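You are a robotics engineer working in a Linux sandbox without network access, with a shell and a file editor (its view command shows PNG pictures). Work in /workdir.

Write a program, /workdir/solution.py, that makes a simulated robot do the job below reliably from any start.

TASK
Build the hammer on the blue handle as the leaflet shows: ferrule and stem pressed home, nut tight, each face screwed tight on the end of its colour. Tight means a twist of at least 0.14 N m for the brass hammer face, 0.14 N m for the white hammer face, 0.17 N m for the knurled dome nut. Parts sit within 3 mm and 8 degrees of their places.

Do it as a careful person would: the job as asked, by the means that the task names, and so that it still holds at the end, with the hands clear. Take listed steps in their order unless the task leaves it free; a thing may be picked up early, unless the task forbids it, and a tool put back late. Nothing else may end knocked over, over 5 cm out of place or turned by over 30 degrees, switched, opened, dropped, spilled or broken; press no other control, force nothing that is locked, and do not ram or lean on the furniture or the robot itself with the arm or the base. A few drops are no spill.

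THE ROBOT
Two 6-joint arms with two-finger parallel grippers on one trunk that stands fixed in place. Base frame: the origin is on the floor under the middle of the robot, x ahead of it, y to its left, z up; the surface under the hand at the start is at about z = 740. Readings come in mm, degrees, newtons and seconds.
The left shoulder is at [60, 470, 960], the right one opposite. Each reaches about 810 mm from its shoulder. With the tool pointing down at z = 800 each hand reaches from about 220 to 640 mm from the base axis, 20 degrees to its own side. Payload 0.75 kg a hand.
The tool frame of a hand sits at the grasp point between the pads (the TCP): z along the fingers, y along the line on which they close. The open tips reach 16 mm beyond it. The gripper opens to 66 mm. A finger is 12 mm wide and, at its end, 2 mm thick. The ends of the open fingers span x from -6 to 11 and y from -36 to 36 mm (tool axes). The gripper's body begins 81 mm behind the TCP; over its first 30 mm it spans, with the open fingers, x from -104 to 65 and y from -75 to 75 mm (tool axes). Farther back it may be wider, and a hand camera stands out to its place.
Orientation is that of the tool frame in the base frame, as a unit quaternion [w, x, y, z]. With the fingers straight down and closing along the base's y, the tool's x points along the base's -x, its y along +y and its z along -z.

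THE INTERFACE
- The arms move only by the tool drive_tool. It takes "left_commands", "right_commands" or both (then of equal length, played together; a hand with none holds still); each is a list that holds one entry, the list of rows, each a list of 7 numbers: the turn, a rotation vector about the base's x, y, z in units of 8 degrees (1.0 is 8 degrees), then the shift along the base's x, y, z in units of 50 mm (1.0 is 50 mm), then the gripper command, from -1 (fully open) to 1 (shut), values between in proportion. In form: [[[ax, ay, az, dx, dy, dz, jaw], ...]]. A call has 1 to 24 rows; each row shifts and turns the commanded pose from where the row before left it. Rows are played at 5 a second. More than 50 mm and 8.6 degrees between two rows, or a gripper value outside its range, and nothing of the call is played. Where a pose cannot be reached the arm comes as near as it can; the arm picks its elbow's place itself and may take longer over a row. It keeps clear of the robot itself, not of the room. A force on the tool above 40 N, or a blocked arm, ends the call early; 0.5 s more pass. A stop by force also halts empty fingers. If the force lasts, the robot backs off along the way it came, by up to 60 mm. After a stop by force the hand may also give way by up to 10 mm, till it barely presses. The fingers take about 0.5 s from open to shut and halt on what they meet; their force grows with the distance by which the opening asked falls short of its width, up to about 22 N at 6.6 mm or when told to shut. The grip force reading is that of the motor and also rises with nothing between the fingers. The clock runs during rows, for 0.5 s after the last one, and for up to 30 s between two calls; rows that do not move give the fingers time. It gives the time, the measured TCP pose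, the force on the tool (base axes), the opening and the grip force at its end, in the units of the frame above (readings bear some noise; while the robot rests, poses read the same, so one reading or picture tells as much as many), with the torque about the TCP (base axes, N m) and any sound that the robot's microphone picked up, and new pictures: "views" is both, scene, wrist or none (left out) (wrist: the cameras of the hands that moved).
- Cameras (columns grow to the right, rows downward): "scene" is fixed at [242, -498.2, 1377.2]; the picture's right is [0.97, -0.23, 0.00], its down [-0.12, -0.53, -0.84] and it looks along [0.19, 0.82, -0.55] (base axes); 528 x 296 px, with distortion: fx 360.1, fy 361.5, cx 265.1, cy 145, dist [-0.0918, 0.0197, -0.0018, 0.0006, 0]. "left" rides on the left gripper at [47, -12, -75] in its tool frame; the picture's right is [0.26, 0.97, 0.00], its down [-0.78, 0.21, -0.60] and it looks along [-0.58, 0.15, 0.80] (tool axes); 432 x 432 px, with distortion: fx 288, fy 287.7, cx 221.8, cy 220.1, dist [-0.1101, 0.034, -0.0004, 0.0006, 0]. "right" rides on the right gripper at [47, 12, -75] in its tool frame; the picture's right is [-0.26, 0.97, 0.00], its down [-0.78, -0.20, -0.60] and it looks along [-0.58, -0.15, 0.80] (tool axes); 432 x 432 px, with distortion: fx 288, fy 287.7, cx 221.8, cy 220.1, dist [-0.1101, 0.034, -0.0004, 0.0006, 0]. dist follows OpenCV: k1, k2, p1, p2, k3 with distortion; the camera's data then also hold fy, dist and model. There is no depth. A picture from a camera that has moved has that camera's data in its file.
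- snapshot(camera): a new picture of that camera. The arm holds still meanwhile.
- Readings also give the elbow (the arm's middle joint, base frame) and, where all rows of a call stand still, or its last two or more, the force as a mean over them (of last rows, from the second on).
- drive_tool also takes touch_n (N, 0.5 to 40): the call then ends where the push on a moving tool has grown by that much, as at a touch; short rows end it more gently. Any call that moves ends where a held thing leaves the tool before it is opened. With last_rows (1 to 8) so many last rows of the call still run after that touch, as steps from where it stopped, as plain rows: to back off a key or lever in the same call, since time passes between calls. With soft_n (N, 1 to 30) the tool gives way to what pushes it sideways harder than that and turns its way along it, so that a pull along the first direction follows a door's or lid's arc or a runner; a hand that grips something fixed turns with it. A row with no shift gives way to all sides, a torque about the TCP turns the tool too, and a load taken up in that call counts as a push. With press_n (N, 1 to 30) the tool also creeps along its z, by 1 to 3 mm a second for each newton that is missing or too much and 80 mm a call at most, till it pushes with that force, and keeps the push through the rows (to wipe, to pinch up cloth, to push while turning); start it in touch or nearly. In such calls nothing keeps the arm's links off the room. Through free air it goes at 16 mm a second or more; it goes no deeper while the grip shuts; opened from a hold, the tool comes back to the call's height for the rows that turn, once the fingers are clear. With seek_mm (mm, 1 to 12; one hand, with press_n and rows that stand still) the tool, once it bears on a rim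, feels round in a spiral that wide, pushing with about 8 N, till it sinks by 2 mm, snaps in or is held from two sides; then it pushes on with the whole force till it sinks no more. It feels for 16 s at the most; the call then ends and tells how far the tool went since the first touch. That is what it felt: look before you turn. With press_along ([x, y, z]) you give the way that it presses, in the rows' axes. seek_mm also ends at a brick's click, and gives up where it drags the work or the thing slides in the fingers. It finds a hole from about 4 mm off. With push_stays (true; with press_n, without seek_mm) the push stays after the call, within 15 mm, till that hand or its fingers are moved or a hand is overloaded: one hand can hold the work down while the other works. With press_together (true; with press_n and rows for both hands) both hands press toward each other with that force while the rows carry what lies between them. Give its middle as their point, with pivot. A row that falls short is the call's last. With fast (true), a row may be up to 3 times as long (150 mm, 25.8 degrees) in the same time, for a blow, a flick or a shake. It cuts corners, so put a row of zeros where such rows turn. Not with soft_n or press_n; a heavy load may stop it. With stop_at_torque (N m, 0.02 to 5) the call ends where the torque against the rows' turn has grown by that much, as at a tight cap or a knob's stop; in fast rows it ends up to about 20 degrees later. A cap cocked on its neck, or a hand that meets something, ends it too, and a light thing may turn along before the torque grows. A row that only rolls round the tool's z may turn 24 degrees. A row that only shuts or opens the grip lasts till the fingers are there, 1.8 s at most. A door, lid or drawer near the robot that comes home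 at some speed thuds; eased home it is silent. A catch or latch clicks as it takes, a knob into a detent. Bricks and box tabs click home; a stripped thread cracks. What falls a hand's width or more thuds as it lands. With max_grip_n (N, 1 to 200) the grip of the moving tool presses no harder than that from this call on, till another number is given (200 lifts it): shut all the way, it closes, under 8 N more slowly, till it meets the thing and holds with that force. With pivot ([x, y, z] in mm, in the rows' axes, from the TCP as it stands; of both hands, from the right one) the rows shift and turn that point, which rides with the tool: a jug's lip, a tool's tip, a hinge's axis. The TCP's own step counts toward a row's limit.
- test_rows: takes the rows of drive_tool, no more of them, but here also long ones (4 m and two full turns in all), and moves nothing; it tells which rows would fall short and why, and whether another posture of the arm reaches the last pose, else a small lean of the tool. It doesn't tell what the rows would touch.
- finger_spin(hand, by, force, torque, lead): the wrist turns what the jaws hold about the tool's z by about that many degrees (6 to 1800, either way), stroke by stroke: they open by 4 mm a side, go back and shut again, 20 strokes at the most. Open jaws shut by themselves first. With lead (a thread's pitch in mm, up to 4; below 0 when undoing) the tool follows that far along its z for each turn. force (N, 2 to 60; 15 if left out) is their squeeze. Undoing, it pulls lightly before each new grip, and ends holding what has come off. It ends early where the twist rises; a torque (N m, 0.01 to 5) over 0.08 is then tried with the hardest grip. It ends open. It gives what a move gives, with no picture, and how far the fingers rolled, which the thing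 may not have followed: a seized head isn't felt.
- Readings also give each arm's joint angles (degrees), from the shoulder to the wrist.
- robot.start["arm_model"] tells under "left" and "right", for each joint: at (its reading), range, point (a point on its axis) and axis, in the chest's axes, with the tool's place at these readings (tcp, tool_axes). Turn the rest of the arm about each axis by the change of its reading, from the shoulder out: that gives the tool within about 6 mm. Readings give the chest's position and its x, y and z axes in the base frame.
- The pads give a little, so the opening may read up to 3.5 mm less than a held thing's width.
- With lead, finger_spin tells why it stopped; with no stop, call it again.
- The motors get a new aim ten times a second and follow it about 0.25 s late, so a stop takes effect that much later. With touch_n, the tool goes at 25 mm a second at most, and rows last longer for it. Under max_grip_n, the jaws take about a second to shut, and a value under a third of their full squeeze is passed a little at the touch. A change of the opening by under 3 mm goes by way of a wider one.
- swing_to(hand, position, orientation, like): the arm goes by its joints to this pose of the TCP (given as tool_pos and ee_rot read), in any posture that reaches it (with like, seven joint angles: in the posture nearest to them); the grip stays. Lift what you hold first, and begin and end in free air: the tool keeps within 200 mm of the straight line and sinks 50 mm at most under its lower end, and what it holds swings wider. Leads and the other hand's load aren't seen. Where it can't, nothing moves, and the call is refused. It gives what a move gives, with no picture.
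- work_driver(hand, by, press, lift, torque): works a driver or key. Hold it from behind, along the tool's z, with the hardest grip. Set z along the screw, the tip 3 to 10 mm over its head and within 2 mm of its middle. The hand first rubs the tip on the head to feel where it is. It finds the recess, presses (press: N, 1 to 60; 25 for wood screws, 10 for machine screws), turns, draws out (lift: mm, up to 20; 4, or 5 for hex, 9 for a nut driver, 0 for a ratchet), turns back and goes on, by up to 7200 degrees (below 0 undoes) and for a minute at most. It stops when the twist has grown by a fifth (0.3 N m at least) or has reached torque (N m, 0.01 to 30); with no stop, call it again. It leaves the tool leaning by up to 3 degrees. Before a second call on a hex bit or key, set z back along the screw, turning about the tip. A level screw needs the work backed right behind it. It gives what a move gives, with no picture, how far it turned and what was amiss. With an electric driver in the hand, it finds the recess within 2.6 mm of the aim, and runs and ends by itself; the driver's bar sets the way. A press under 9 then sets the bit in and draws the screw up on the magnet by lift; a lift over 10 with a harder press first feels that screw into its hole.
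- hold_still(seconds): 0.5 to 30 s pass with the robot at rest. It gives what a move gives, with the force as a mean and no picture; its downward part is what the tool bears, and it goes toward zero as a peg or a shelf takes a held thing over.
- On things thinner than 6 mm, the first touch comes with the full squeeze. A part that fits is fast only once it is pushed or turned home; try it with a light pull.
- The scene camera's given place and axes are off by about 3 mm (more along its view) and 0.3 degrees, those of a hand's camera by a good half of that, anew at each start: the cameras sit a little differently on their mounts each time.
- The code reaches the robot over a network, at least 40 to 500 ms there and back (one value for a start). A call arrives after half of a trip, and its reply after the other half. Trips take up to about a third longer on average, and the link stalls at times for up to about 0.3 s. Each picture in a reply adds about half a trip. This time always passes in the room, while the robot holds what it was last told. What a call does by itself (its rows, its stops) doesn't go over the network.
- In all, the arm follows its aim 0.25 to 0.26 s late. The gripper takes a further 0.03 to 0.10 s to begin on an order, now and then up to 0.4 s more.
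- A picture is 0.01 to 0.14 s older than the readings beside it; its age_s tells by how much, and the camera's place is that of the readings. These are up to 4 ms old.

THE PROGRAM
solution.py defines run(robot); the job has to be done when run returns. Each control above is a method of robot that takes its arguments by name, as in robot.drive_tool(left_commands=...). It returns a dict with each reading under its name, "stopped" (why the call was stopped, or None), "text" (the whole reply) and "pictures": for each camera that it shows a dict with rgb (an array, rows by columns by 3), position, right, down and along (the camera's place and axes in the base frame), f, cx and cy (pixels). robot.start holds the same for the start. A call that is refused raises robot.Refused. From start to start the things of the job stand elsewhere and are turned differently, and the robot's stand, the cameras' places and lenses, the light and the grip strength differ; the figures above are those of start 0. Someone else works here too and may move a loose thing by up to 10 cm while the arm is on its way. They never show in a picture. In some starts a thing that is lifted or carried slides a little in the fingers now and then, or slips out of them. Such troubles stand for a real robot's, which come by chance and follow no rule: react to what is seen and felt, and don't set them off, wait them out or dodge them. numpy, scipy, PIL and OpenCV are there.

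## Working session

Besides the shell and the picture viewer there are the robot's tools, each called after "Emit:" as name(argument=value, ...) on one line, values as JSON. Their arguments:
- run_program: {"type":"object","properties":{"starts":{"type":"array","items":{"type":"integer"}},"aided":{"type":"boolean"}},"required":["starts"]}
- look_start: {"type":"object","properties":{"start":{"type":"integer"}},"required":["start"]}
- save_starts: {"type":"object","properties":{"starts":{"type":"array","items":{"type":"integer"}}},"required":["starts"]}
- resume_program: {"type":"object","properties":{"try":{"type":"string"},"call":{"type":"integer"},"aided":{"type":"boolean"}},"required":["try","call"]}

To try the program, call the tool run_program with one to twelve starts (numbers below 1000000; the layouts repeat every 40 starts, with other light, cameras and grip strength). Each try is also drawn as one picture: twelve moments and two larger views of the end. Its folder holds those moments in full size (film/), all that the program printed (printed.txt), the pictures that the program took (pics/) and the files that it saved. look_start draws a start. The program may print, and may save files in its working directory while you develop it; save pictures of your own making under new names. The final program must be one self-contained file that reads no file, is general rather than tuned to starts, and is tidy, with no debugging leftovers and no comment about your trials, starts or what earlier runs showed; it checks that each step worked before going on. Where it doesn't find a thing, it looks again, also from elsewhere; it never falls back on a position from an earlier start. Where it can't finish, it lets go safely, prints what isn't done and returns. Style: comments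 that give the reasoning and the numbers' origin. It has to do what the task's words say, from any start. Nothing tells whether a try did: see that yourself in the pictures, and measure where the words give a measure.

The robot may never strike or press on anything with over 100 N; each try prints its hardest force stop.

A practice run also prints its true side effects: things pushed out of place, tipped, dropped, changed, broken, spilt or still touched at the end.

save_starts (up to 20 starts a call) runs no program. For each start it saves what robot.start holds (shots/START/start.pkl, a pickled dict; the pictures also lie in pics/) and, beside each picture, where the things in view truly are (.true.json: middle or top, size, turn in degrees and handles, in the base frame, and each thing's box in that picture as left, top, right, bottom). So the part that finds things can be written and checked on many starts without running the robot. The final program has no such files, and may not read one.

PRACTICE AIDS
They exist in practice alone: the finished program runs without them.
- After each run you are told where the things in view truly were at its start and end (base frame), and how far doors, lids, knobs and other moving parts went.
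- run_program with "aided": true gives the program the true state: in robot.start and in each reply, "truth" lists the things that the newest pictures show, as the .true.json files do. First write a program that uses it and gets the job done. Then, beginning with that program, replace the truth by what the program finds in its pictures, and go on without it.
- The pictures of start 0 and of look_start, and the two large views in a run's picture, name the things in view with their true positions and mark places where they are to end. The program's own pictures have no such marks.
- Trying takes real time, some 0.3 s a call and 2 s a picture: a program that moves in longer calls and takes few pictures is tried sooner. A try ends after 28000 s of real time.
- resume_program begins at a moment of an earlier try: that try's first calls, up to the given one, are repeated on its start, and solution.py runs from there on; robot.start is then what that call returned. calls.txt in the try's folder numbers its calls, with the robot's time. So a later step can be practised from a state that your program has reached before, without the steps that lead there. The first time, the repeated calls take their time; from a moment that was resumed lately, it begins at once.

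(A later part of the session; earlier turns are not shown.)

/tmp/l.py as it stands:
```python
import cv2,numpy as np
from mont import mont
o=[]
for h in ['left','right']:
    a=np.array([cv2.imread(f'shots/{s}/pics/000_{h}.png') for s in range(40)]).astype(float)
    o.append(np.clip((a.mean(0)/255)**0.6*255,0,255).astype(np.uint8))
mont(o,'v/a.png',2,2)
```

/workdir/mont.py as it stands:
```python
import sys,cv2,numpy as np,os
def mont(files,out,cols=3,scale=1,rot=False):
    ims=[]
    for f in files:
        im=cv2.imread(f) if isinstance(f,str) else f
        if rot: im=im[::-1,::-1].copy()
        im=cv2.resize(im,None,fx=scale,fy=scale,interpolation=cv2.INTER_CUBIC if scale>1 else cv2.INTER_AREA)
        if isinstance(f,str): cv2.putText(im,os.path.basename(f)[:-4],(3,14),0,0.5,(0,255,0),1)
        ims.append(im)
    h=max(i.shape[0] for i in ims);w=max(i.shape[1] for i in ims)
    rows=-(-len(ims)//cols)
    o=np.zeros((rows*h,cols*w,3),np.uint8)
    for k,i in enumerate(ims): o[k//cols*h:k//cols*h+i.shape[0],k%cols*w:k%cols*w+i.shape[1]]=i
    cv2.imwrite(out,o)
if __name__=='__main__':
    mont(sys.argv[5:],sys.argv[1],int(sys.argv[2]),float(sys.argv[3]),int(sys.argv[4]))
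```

View /workdir/v/a.png

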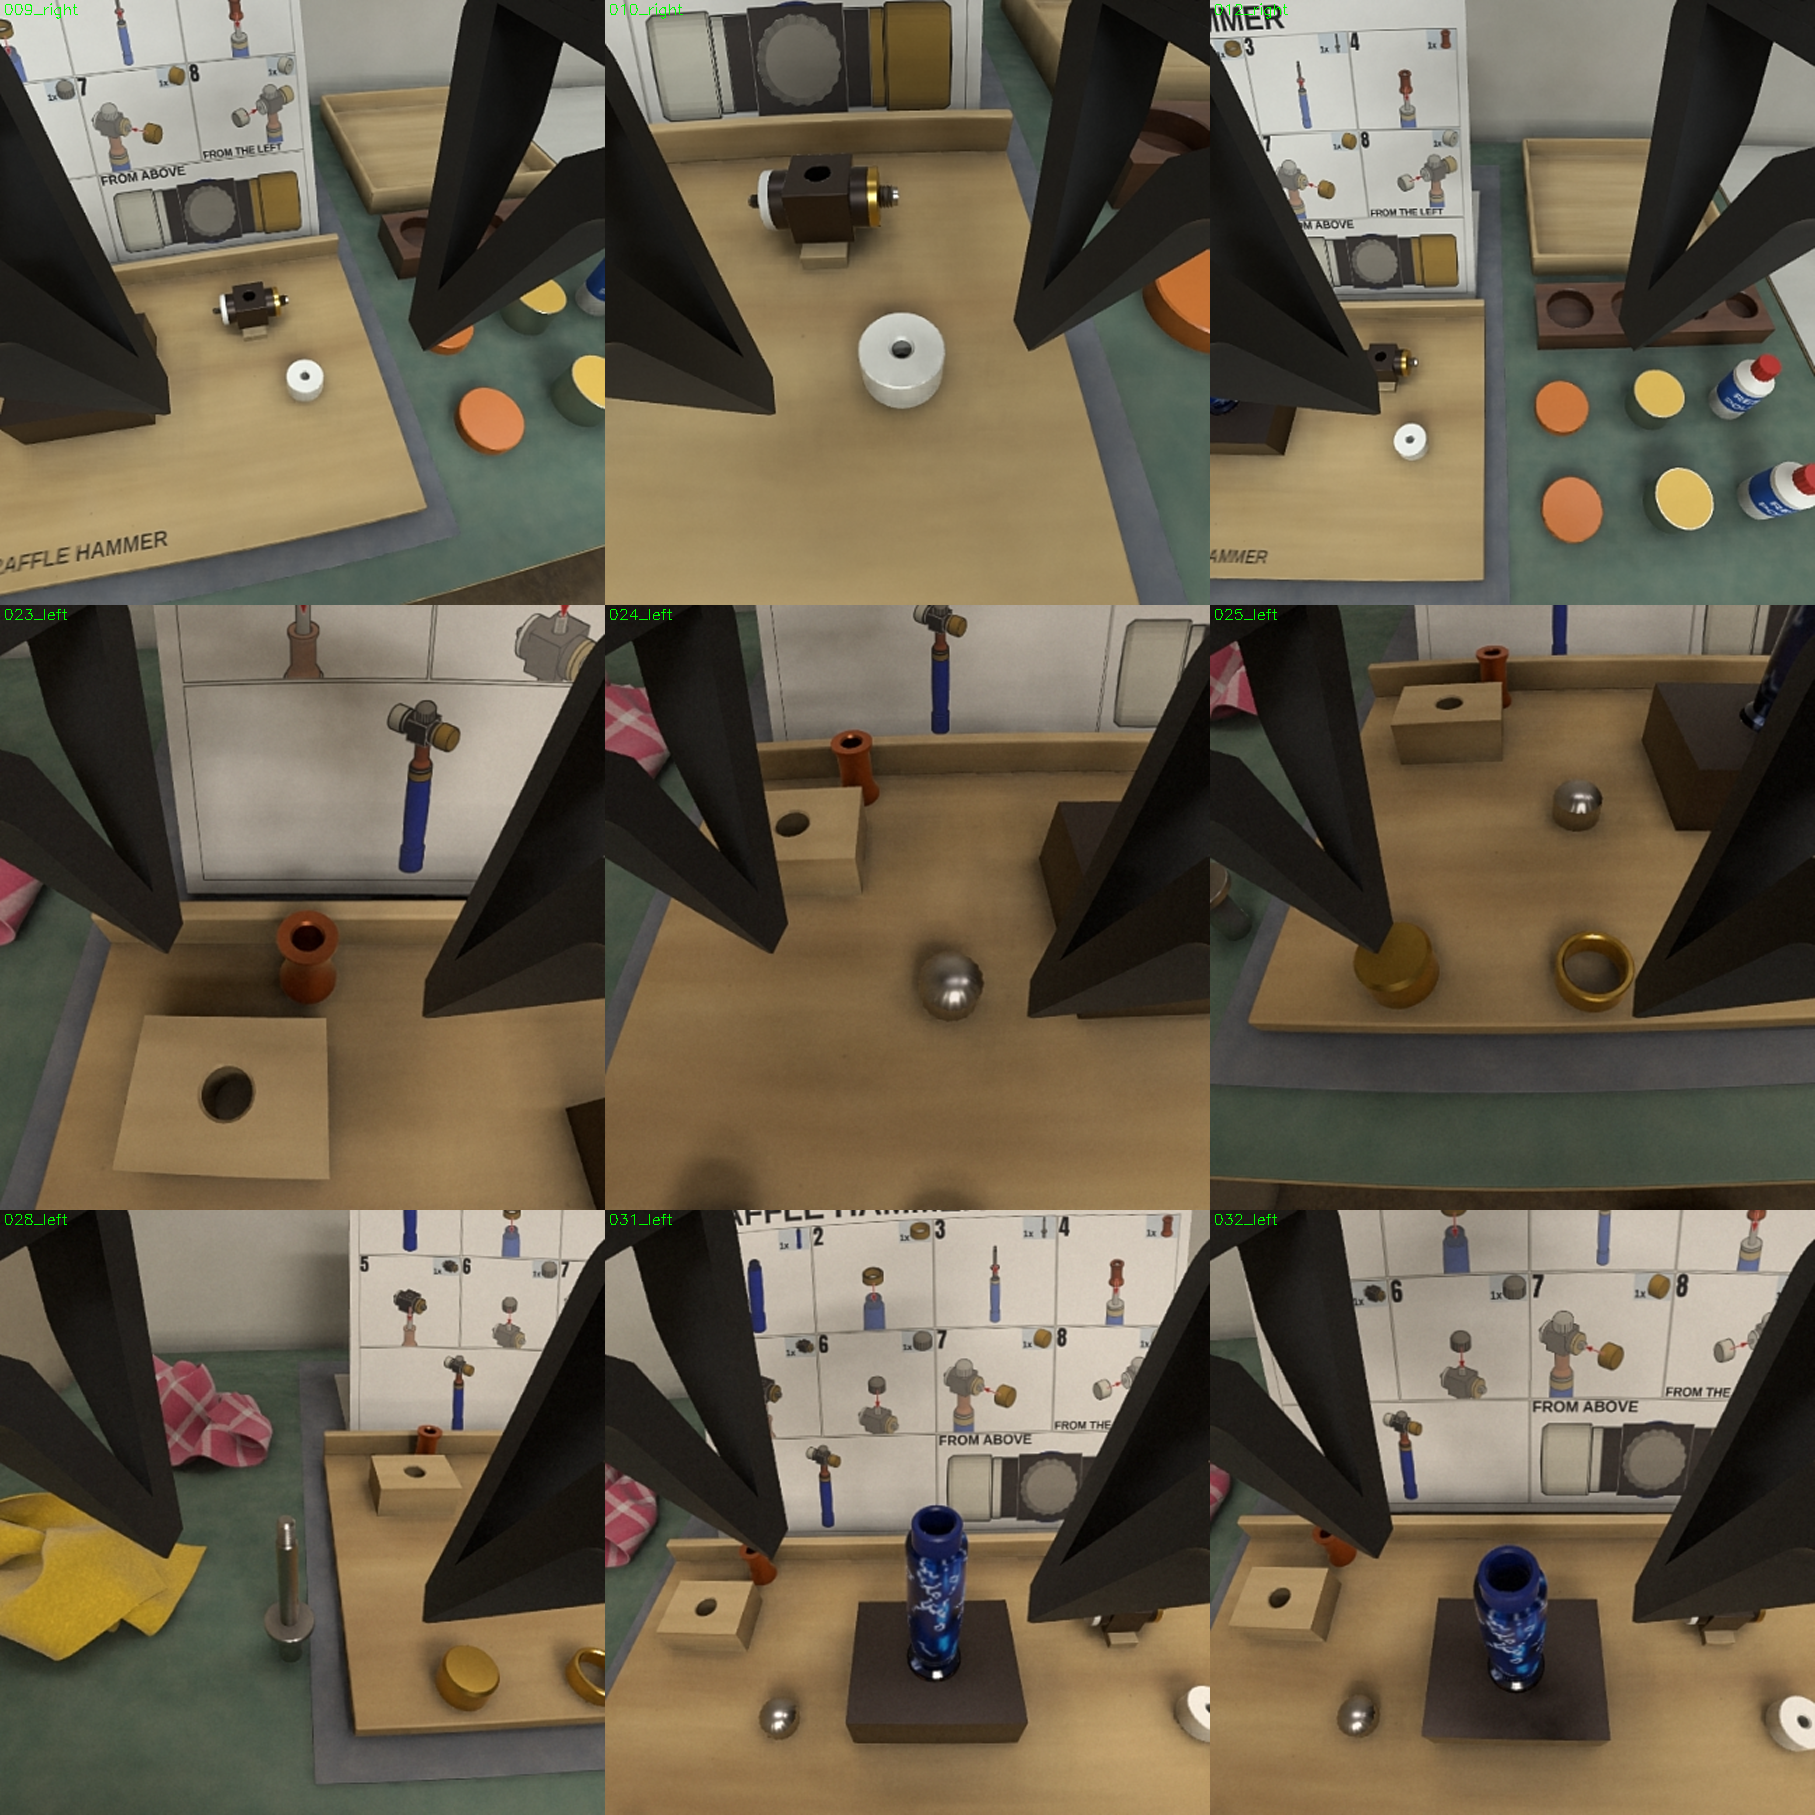

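```bash
cd /workdir; echo $PYTHONPATH; rm v/a.png; cp /tmp/l.py t.py; python3 t.py
```

```text
(no output)
```

View /workdir/v/a.png

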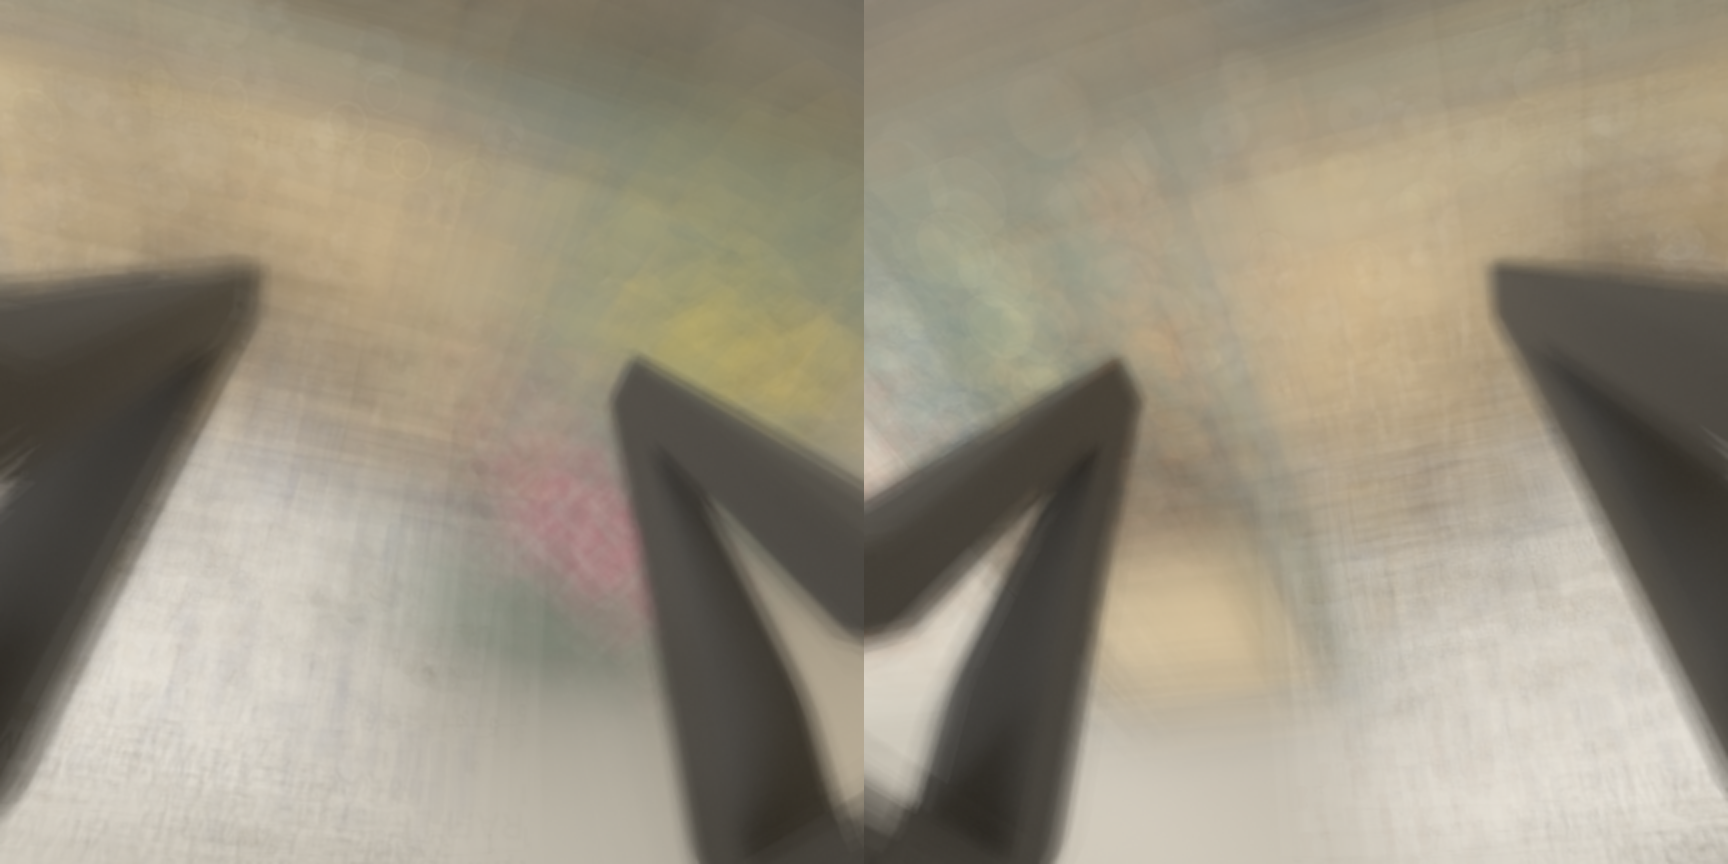

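```bash
cd /workdir; mkdir -p dev
cat > dev/kin.py <<'E'
import numpy as np, cv2, pickle
from scipy.spatial.transform import Rotation as Rot
np.set_printoptions(precision=2,suppress=True,linewidth=200)
def R_of(q): return Rot.from_quat([q[1],q[2],q[3],q[0]]).as_matrix()
def rv(v): return Rot.from_rotvec(np.radians(v)).as_matrix()
def vr(R): return np.degrees(Rot.from_matrix(R).as_rotvec())
def rz(a): return rv([0,0,a])
def ry(a): return rv([0,a,0])
def rx(a): return rv([a,0,0])
DOWN=np.array([[-1,0,0],[0,1,0],[0,0,-1.]])
J=[0,1,3,4,5,6]
SH={'left':np.array([60,470,960.]),'right':np.array([60,-470,960.])}
class Model:
    def __init__(s,m):
        s.at=np.array(m['at'])[J];s.pt=np.array(m['point'])[J]+[0,0,960];s.ax=np.array(m['axis'])[J];s.ax/=np.linalg.norm(s.ax,axis=1)[:,None]
        s.tcp=np.array(m['tcp'])+[0,0,960];s.R=Rot.from_matrix(np.array(m['tool_axes']).T).as_matrix();s.range=np.array(m['range'])[J]
    def fk(s,q,full=False):
        R=np.eye(3);t=np.zeros(3);P=[];A=[]
        for i in range(6):
            P.append(R@s.pt[i]+t);A.append(R@s.ax[i])
            r=rv(s.ax[i]*(q[i]-s.at[i]));t=t+R@(s.pt[i]-r@s.pt[i]);R=R@r
        if full: return R@s.tcp+t,R@s.R,np.array(P),np.array(A)
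        return R@s.tcp+t,R@s.R
    def ik(s,p,R,q):
        q=np.array(q,float)
        for it in range(60):
            p0,R0,P,A=s.fk(q,True)
            e=np.r_[p-p0,vr(R@R0.T)*3]
            if np.linalg.norm(e)<1e-4:break
            Jm=np.vstack([np.radians(np.cross(A,p0-P)).T,A.T*3])
            d=np.linalg.solve(Jm.T@Jm+1e-3*np.eye(6),Jm.T@e)
            q=np.clip(q+d*min(1,15/abs(d).max()),s.range[:,0],s.range[:,1]);q[2]=max(q[2],14)
        return q,np.linalg.norm(e)
class Log:
    def __init__(s,robot): s.r=robot;s.start=robot.start;s.Refused=robot.Refused;s.log=[('start',{},robot.start)];s.last=robot.start
    def __getattr__(s,n):
        def f(**k):
            o=getattr(s.r,n)(**k);s.log.append((n,k,o))
            if 'left_tool_pos' in o: s.last=o
            return o
        return f
    def save(s): pickle.dump(s.log,open('log.pkl','wb'))
def ori(h,p,tilt,yaw=0,roll=0):
    d=np.array(p)-SH[h]
    return rz(np.degrees(np.arctan2(d[1],d[0]))+yaw)@ry(-tilt)@DOWN@rz(roll)
class A0:
    def __init__(s,rob,h):
        s.rob=rob;s.h=h;s.m=Model(rob.start['arm_model'][h]);s.cp,s.cR=s.p,s.R;s.jaw=-1
    p=property(lambda s:np.array(s.rob.last[s.h+'_tool_pos']))
    R=property(lambda s:R_of(s.rob.last[s.h+'_ee_rot']))
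    q=property(lambda s:np.array(s.rob.last[s.h+'_joint angles'])[J])
    def go(s,p,R,step=40,still=1,**k):
        d=np.array(p)-s.cp; w=vr(R@s.cR.T)
        n=int(max(np.linalg.norm(d)/step,np.linalg.norm(w)/8))+1
        rows=[[*map(float,w/n/8),*map(float,d/n/50),s.jaw]]*n+[[0,0,0,0,0,0,s.jaw]]*still
        while len(rows)>24:
            s.rob.drive_tool(**{s.h+'_commands':[rows[:20]]});rows=rows[20:]
        o=s.rob.drive_tool(**{s.h+'_commands':[rows]},**k);s.cp=np.array(p,float);s.cR=R
        return o
def extra(o):
    return [l for l in o['text'].split('\n') if not l.startswith(('left_','right_','chest','time_s','left joints','right joints'))]
E
cat > dev/e1.py <<'E'
def run(robot):
    rob=Log(robot)
    try: main(rob)
    finally: rob.save()
def main(rob):
    L=A0(rob,'left');Rr=A0(rob,'right')
    def rep(a,o,tag=''):
        qc,e=a.m.ik(a.cp,a.cR,a.q)
        print(tag,'cmd-p',a.cp-a.p,'fk-p',a.m.fk(a.q)[0]-a.p,'dq',qc-a.q,'F',o[a.h+'_ft_force'],o[a.h+'_torque'],o['stopped'],extra(o))
    p=np.array([300,-300,950.]);rep(Rr,Rr.go(p,ori('right',p,20)))
    p=np.array([400,200,960.]);R=ori('left',p,30)
    rep(L,L.go(p,R))
    for i in range(2): rep(L,L.go(p,R),'still')
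    for ax in range(3):
        for k in [1,2,3,4,6,8,10,12,10,8,6,4,2,0]:
            rep(L,L.go(p+np.eye(3)[ax]*k,R),f'{ax} {k}')
    o=L.go([700,0,1000],R);rep(L,o,'far')
    for i in range(2): rep(L,L.go(L.cp,R),'still')
    rep(L,L.go(L.cp+[-50,0,0],R),'back50')
    print(extra(rob.test_rows(left_commands=[[[0,0,0,3,0,0,-1]]])))
    o=rob.swing_to(hand='left',position=[400,200,960],orientation=[float(x) for x in Rot.from_matrix(R).as_quat()[[3,0,1,2]]]);L.cp=p;L.cR=R;rep(L,o,'swing')
    rep(L,L.go(L.cp+[-50,0,0],R),'back50')
    rep(L,L.go(p,R),'fw50')
    rep(L,rob.hold_still(seconds=1),'hold')
E
cat dev/kin.py dev/e1.py > solution.py
```

```text
(no output)
```

Emit:
run_program(starts=[0], aided=true)

```text
start 0: the program ran to its end; ended at 64 s after 55 calls; force stops 0; side effects: none; picture: runs/004_start0/film.png
truly, at the start (base frame, mm): copper neck sleeve middle [576.0, 296.0, 771.0], turned -90.0 degrees; black hammer head middle [527.0, 20.0, 775.0], turned 107.0 degrees; hammer ferrule middle [368.0, 256.0, 760.0], turned 151.0 degrees; steel hammer stem middle [400.0, 416.0, 792.0], turned 1.0 degrees; knurled dome nut middle [457.0, 253.0, 763.0], turned -106.0 degrees; brass hammer face middle [370.0, 327.0, 763.0], turned 31.0 degrees; white hammer face middle [455.0, -12.0, 763.0], turned -172.0 degrees; drilled hammer handle middle [485.0, 155.0, 833.0], turned -90.0 degrees; orange tin lid middle [400.0, -148.0, 747.0], turned -90.0 degrees; steel holding block middle [485.0, 155.0, 772.0], turned -90.0 degrees; hammer parts board middle [475.0, 155.0, 761.0], turned -90.0 degrees; orange tin lid middle [490.0, -148.0, 747.0], turned -90.0 degrees; small wax tin middle [400.0, -235.0, 758.0], turned -90.0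 degrees; polish bottle middle [400.0, -315.0, 783.0], turned -90.0 degrees; yellow duster middle [442.0, 587.0, 761.0], its own corners [[488.0, 479.0, 741.0], [482.0, 558.0, 741.0], [391.0, 676.0, 743.0], [440.0, 496.0, 750.0]], 19% lying open
truly, at the end (base frame, mm): copper neck sleeve middle [576.0, 296.0, 771.0], turned -90.0 degrees; black hammer head middle [527.0, 20.0, 775.0], turned 107.0 degrees; hammer ferrule middle [368.0, 256.0, 760.0], turned 151.0 degrees; steel hammer stem middle [400.0, 416.0, 792.0], turned 1.0 degrees; knurled dome nut middle [457.0, 253.0, 763.0], turned -106.0 degrees; brass hammer face middle [370.0, 327.0, 763.0], turned 31.0 degrees; drilled hammer handle middle [485.0, 155.0, 833.0], turned -90.0 degrees; steel holding block middle [485.0, 155.0, 772.0], turned -90.0 degrees; polish bottle middle [400.0, -315.0, 783.0], turned -90.0 degrees; hammer parts board middle [475.0, 155.0, 761.0], turned -90.0 degrees; small wax tin middle [400.0, -235.0, 758.0], turned -90.0 degrees; polish bottle middle [490.0, -315.0, 783.0], turned -90.0 degrees; orange tin lid middle [400.0, -148.0, 747.0], turned -90.0 degrees; small wax tin middle [490.0, -235.0, 758.0], turned -90.0 degrees; orange tin lid middle [490.0, -148.0, 747.0], turned -90.0 degrees; hammer leaflet middle [719.0, 146.0, 875.0], turned -90.0 degrees
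 0.06 -1.56 -0.3   0.65  0.35] F [-1.5, 2.2, -4.5] [-0.06, -0.1, -0.07] None []
2 12 cmd-p [ 4.3 -4.3  9.4] fk-p [-0.08 -0.18 -0.1 ] dq [ 0.15 -0.09 -1.49 -0.3   0.54  0.35] F [-1.2, 1.4, -3.3] [-0.06, -0.11, 0.0] None []
2 10 cmd-p [ 4.  -3.8  6.7] fk-p [ 0.03  0.   -0.15] dq [ 0.15  0.06 -1.16 -0.3   0.15  0.35] F [-0.8, 0.6, -1.5] [0.12, 0.12, -0.03] None []
2 8 cmd-p [ 2.9 -2.7  3.6] fk-p [ 0.36 -0.02 -0.23] dq [ 0.15  0.21 -0.93 -0.3   0.37  0.35] F [1.0, -1.6, -0.3] [0.12, 0.1, 0.02] None []
2 6 cmd-p [ 1.8 -2.1  1.5] fk-p [-0.19  0.15 -0.28] dq [ 0.15  0.36 -0.8  -0.3   0.39  0.35] F [4.0, -2.5, 2.8] [0.13, 0.1, -0.04] None []
2 4 cmd-p [ 1.8 -2.1  0.2] fk-p [-0.05  0.05 -0.19] dq [ 0.15  0.52 -0.77 -0.3   0.4   0.35] F [1.9, -0.4, 2.5] [0.11, 0.15, -0.02] None []
2 2 cmd-p [ 1.7 -2.  -1.3] fk-p [ 0.16 -0.08  0.19] dq [ 0.15  0.68 -0.64 -0.3   0.32  0.35] F [0.9, 0.2, 3.1] [0.12, 0.11, -0.02] None []
2 0 cmd-p [ 1.1 -1.2 -1.5] fk-p [-0.13  0.47 -0.4 ] dq [ 0.15  0.54 -0.52 -0.3   0.24  0.35] F [1.3, 0.0, 4.4] [0.12, 0.11, -0.05] None []
far cmd-p [104.6 -62.5  20. ] fk-p [-0.16 -0.52 -0.08] dq [ 0.26 12.3  -2.2  42.25 49.7  80.6 ] F [-7.8, 5.3, -1.1] [-0.03, -0.06, -0.04] None ['left hand out of reach, approached as far as the arm can: row 7 (row 7: the arm is stretched; short by 13.0 mm and 0.0 degrees)']
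still cmd-p [104.8 -63.   23.8] fk-p [0.45 0.13 1.04] dq [ 0.34 11.7  -1.4  43.07 49.1  82.05] F [-7.1, 5.1, 0.3] [-0.09, -0.06, -0.05] None []
still cmd-p [104.7 -63.1  23.5] fk-p [ 0.13  0.2  -0.6 ] dq [ 0.34 11.6  -1.4  43.13 49.   82.16] F [-5.9, 3.5, 0.3] [-0.07, -0.08, -0.01] None []
back50 cmd-p [103.2 -66.8  34.8] fk-p [-0.03 -0.02 -0.38] dq [ -1.45  30.1  -38.2   -5.96  66.2  -14.46] F [13.8, -11.5, 1.8] [0.05, 0.1, -0.1] None []
['left hand would fall short: row 1 (row 1: the arm is stretched; short by 99.0 mm and 0.0 degrees; no clear posture reaches the last pose from here)']
swing cmd-p [ 2.3  1.2 11.2] fk-p [-0.17  0.25  0.15] dq [-0.25 -1.36 -0.02 -0.2  -0.36 -0.05] F [5.0, -6.9, 0.0] [0.06, 0.11, 0.12] None []
back50 cmd-p [ 1.1 -3.6  8.4] fk-p [-0.14  0.09 -0.31] dq [ 0.36 -0.8  -0.38 -0.42 -0.41  0.77] F [7.5, -4.6, -1.0] [0.07, 0.14, -0.08] None []
fw50 cmd-p [ 3.2 -1.6  7.8] fk-p [ 0.33 -0.3   0.4 ] dq [-0.05 -0.56 -0.42 -0.2  -0.26  0.15] F [-6.3, 4.0, -1.1] [-0.08, -0.09, 0.1] None []
hold cmd-p [ 3.  -1.4  7.6] fk-p [-0.11  0.09  0.03] dq [-0.05 -0.56 -0.42 -0.2  -0.36  0.25] F [-6.3, 3.7, -1.3] [-0.04, -0.08, 0.05] None []
```

```bash
cd /workdir; head -40 runs/004_start0/printed.txt | sed -e 's/fk-p \[[^]]*\]//' -e 's/None \[\]//'
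```

```text
 cmd-p [-1.5  1.  -8.2]  dq [ 1.74  0.33  1.6  -2.81 -2.57  3.49] F [4.6, 4.8, 0.5] [-0.06, 0.09, -0.09] 
 cmd-p [-0.2 -3.5 -2.5]  dq [ 0.45  0.64 -0.32 -0.1  -0.06 -0.05] F [0.0, -1.0, 3.3] [0.13, 0.13, 0.08] 
still cmd-p [ 0.  -3.5 -2. ]  dq [ 0.45  0.64 -0.42 -0.1  -0.06  0.05] F [-0.8, 0.3, 2.2] [0.03, 0.05, 0.05] 
still cmd-p [ 0.  -3.4 -1.8]  dq [ 0.35  0.54 -0.42 -0.1  -0.06  0.05] F [-0.9, 0.3, 1.7] [0.03, 0.05, 0.04] 
0 1 cmd-p [ 0.7 -2.6 -0.7]  dq [ 0.24  0.57 -0.59 -0.2   0.17  0.08] F [-0.9, -0.2, 2.9] [0.09, 0.11, 0.05] 
0 2 cmd-p [ 1.8 -2.4 -0.6]  dq [ 0.14  0.71 -0.76 -0.21  0.3   0.02] F [-1.5, 0.6, 2.2] [0.04, 0.01, 0.08] 
0 3 cmd-p [ 2.9 -2.3  1.5]  dq [ 0.03  0.55 -0.93 -0.22  0.33  0.05] F [-4.1, 2.3, -0.3] [-0.04, -0.06, 0.08] 
0 4 cmd-p [ 3.8 -2.2  1.5]  dq [-0.07  0.68 -1.09 -0.13  0.37 -0.11] F [-3.5, 2.4, -0.9] [-0.03, -0.05, 0.08] 
0 6 cmd-p [ 5.9 -1.9  3.6]  dq [-0.18  0.66 -1.44 -0.25  0.43 -0.04] F [-6.3, 3.6, -1.2] [-0.02, 0.03, 0.06] 
0 8 cmd-p [ 7.  -1.9  3.5]  dq [-0.29  0.83 -1.58 -0.17  0.4  -0.06] F [-7.5, 2.7, -1.4] [-0.07, -0.11, 0.07] 
0 10 cmd-p [ 6.4 -2.1  4.8]  dq [-0.29  0.51 -1.52 -0.2   0.58  0.02] F [-6.9, 4.5, -0.7] [0.02, 0.05, 0.09] 
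0 12 cmd-p [ 6.5 -2.2  4. ]  dq [-0.19  0.69 -1.57 -0.23  0.55  0.  ] F [-7.1, 2.7, -1.6] [-0.05, -0.1, 0.1] 
0 10 cmd-p [ 4.4 -2.1  3.9]  dq [ 0.01  0.41 -1.22 -0.4   0.48  0.32] F [-1.5, 1.0, -0.2] [0.02, 0.07, 0.03] 
0 8 cmd-p [ 2.3 -2.3  3.9]  dq [ 0.21  0.13 -0.88 -0.47  0.4   0.64] F [4.3, -2.5, -0.2] [-0.02, -0.07, -0.06] 
0 6 cmd-p [ 1.2 -3.3  5.2]  dq [ 0.32 -0.14 -0.74 -0.45  0.33  0.66] F [7.5, -4.2, 0.1] [0.05, 0.14, -0.11] 
0 4 cmd-p [ 0.8 -3.8  7.1]  dq [ 0.43 -0.32 -0.89 -0.43  0.47  0.79] F [7.7, -4.6, -0.2] [0.1, 0.09, -0.08] 
0 2 cmd-p [ 1.1 -3.   7. ]  dq [ 0.34 -0.39 -0.76 -0.41  0.5   0.62] F [7.5, -3.5, -1.0] [0.09, 0.12, -0.07] 
0 0 cmd-p [ 0.8 -3.4  7. ]  dq [ 0.35 -0.36 -0.82 -0.5   0.44  0.65] F [8.4, -4.0, -0.6] [0.09, 0.14, -0.1] 
1 1 cmd-p [ 1.  -2.5  7.1]  dq [ 0.22 -0.47 -0.69 -0.38  0.41  0.44] F [7.6, -4.2, 0.2] [0.12, 0.13, -0.1] 
1 2 cmd-p [ 1.5 -1.9  6.9]  dq [ 0.08 -0.38 -0.65 -0.26  0.39  0.22] F [6.7, -5.0, -0.8] [0.14, 0.09, 0.02] 
1 3 cmd-p [ 2.  -1.3  6.5]  dq [-0.05 -0.39 -0.62 -0.14  0.36  0.01] F [6.5, -5.4, -0.6] [0.11, 0.08, 0.03] 
1 4 cmd-p [2.4 0.1 6.2]  dq [-0.19 -0.39 -0.59 -0.23  0.34 -0.1 ] F [6.0, -5.4, -1.4] [0.05, 0.08, 0.08] 
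1 6 cmd-p [3.2 1.3 6. ]  dq [-0.36 -0.41 -0.53 -0.19  0.3  -0.14] F [6.3, -6.6, -1.1] [0.08, 0.08, 0.05] 
1 8 cmd-p [3.4 1.  5.5]  dq [-0.34 -0.32 -0.57 -0.15  0.25 -0.17] F [5.9, -6.6, -0.2] [0.08, 0.07, 0.03] 
1 10 cmd-p [2.3 0.1 4.8]  dq [-0.12 -0.33 -0.51 -0.3   0.21  0.09] F [5.7, -6.3, 0.2] [0.05, 0.03, 0.08] 
1 12 cmd-p [2.9 1.3 5.5]  dq [-0.3  -0.44 -0.46 -0.16  0.18 -0.16] F [6.4, -6.2, 0.4] [0.09, 0.11, 0.06] 
1 10 cmd-p [ 2.9 -0.8  5.5]  dq [-0.02 -0.23 -0.71 -0.4   0.21  0.29] F [4.8, -2.5, -0.2] [0.07, 0.18, -0.03] 
1 8 cmd-p [ 2.6 -3.2  5.5]  dq [ 0.26  0.08 -0.97 -0.35  0.25  0.43] F [2.0, -0.9, -1.3] [0.06, 0.11, -0.09] 
1 6 cmd-p [ 3.8 -4.1  5.3]  dq [ 0.14  0.29 -1.23 -0.19  0.4   0.36] F [-0.2, 2.8, -1.6] [0.04, 0.03, -0.11] 
1 4 cmd-p [ 4.1 -4.3  4.7]  dq [ 0.21  0.51 -1.29 -0.23  0.34  0.4 ] F [-2.9, 4.1, -2.3] [-0.06, -0.07, -0.06] 
1 2 cmd-p [ 5.  -5.   4.4]  dq [ 0.18  0.62 -1.55 -0.26  0.29  0.32] F [-3.9, 4.4, -2.6] [-0.02, -0.03, -0.09] 
1 0 cmd-p [ 5.2 -5.6  3.8]  dq [ 0.25  0.84 -1.72 -0.3   0.44  0.45] F [-5.4, 4.4, -0.4] [0.0, 0.06, -0.06] 
2 1 cmd-p [ 4.7 -5.   3.4]  dq [ 0.25  0.76 -1.53 -0.3   0.43  0.35] F [-4.8, 5.1, -1.8] [-0.06, -0.14, -0.09] 
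2 2 cmd-p [ 5.1 -5.2  4.5]  dq [ 0.15  0.68 -1.64 -0.3   0.42  0.35] F [-3.5, 4.3, -2.5] [-0.07, -0.07, -0.09] 
2 3 cmd-p [ 5.  -4.9  4.7]  dq [ 0.15  0.6  -1.55 -0.3   0.41  0.35] F [-4.1, 5.2, -2.4] [-0.04, -0.09, -0.09] 
2 4 cmd-p [ 4.3 -4.2  4.5]  dq [ 0.15  0.52 -1.37 -0.3   0.4   0.35] F [-3.0, 3.3, -2.6] [-0.07, -0.12, -0.02] 
2 6 cmd-p [ 3.5 -3.9  5. ]  dq [ 0.15  0.36 -1.3  -0.3   0.49  0.35] F [-3.7, 4.1, -2.7] [-0.09, -0.09, -0.06] 
2 8 cmd-p [ 3.7 -4.   6.7]  dq [ 0.15  0.21 -1.43 -0.3   0.67  0.35] F [-2.7, 4.2, -3.0] [-0.11, -0.07, -0.08] 
2 10 cmd-p [ 4.5 -4.3  8.8]  dq [ 0.15  0.06 -1.56 -0.3   0.65  0.35] F [-1.5, 2.2, -4.5] [-0.06, -0.1, -0.07] 
2 12 cmd-p [ 4.3 -4.3  9.4]  dq [ 0.15 -0.09 -1.49 -0.3   0.54  0.35] F [-1.2, 1.4, -3.3] [-0.06, -0.11, 0.0] 
```

```bash
cd /workdir
cat > dev/e2.py <<'E'
def run(robot):
    rob=Log(robot)
    try: main(rob)
    finally: rob.save()
def main(rob):
    H=np.array([t['centre'] for t in rob.start['truth'] if 'handle' in t['name']][0])*[1,1,0]
    rng=np.random.default_rng(int(H[0]+H[1]))
    arms={h:A0(rob,h) for h in ['left','right']}
    def jgo(a,q,**k):
        q0=a.qc; n=int(max(abs(q-q0)/[4,4,4,5,5,6]))+1
        rows=[]
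        for i in range(1,n+1):
            p,R=a.m.fk(q0+(q-q0)*i/n); d=p-a.cp; w=vr(R@a.cR.T); m=int(max(np.linalg.norm(d)/48,np.linalg.norm(w)/8.3))+1
            rows+=[[*map(float,w/m/8),*map(float,d/m/50),a.jaw]]*m; a.cp,a.cR=p,R
        rows+=[[0,0,0,0,0,0,a.jaw]]*3
        while len(rows)>24:
            o=rob.drive_tool(**{a.h+'_commands':[rows[:20]]});rows=rows[20:]
            if extra(o): print(extra(o))
        o=rob.drive_tool(**{a.h+'_commands':[rows]},**k);a.qc=q
        if extra(o) or abs(q-a.q).max()>5: print(extra(o),q-a.q)
    for h,a in arms.items():
        s=1 if h=='left' else -1
        a.qc=a.q;p=np.array([300,s*380,1020.]);a.park=a.m.ik(p,ori(h,p,10),a.q)[0]; jgo(a,a.park)
    for h,a in arms.items():
        s=1 if h=='left' else -1
        pic=rob.start['pictures'][h];R0=R_of(rob.start[h+'_ee_rot']);al=R0.T@pic['along'];dn=R0.T@pic['down']
        Q=[]
        while len(Q)<30:
            p=H+[rng.uniform(-220,60),s*rng.uniform(-50,330),rng.uniform(950,1080)]
            R=ori(h,p,rng.uniform(-15,55),rng.uniform(-60,60),rng.uniform(-170,170))
            v=R@(al-0.25*dn);c=p+R@[47,0,-75]
            if v[2]>-0.4: continue
            g=c+v*(770-c[2])/v[2]-H
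            if abs(g[0]-20)>110 or abs(g[1])>170: continue
            if min((p+R@[x,y,-81])[2] for x in(-104,65) for y in (-75,75))<950: continue
            q,e=a.m.ik(p,R,a.park)
            if e<0.01 and q[2]>40 and 15<q[4]<102 and abs(q[3])<80 and abs(q[5])<168: Q.append(q)
        Q.sort(key=lambda q:q[5])
        for i,q in enumerate(Q):
            a.jaw=[-1,1,1,0.15,1,-0.4][i%6]
            jgo(a,q,views='wrist')
        a.jaw=-1;jgo(a,a.park)
E
cat dev/kin.py dev/e2.py > solution.py
```

```text
(no output)
```

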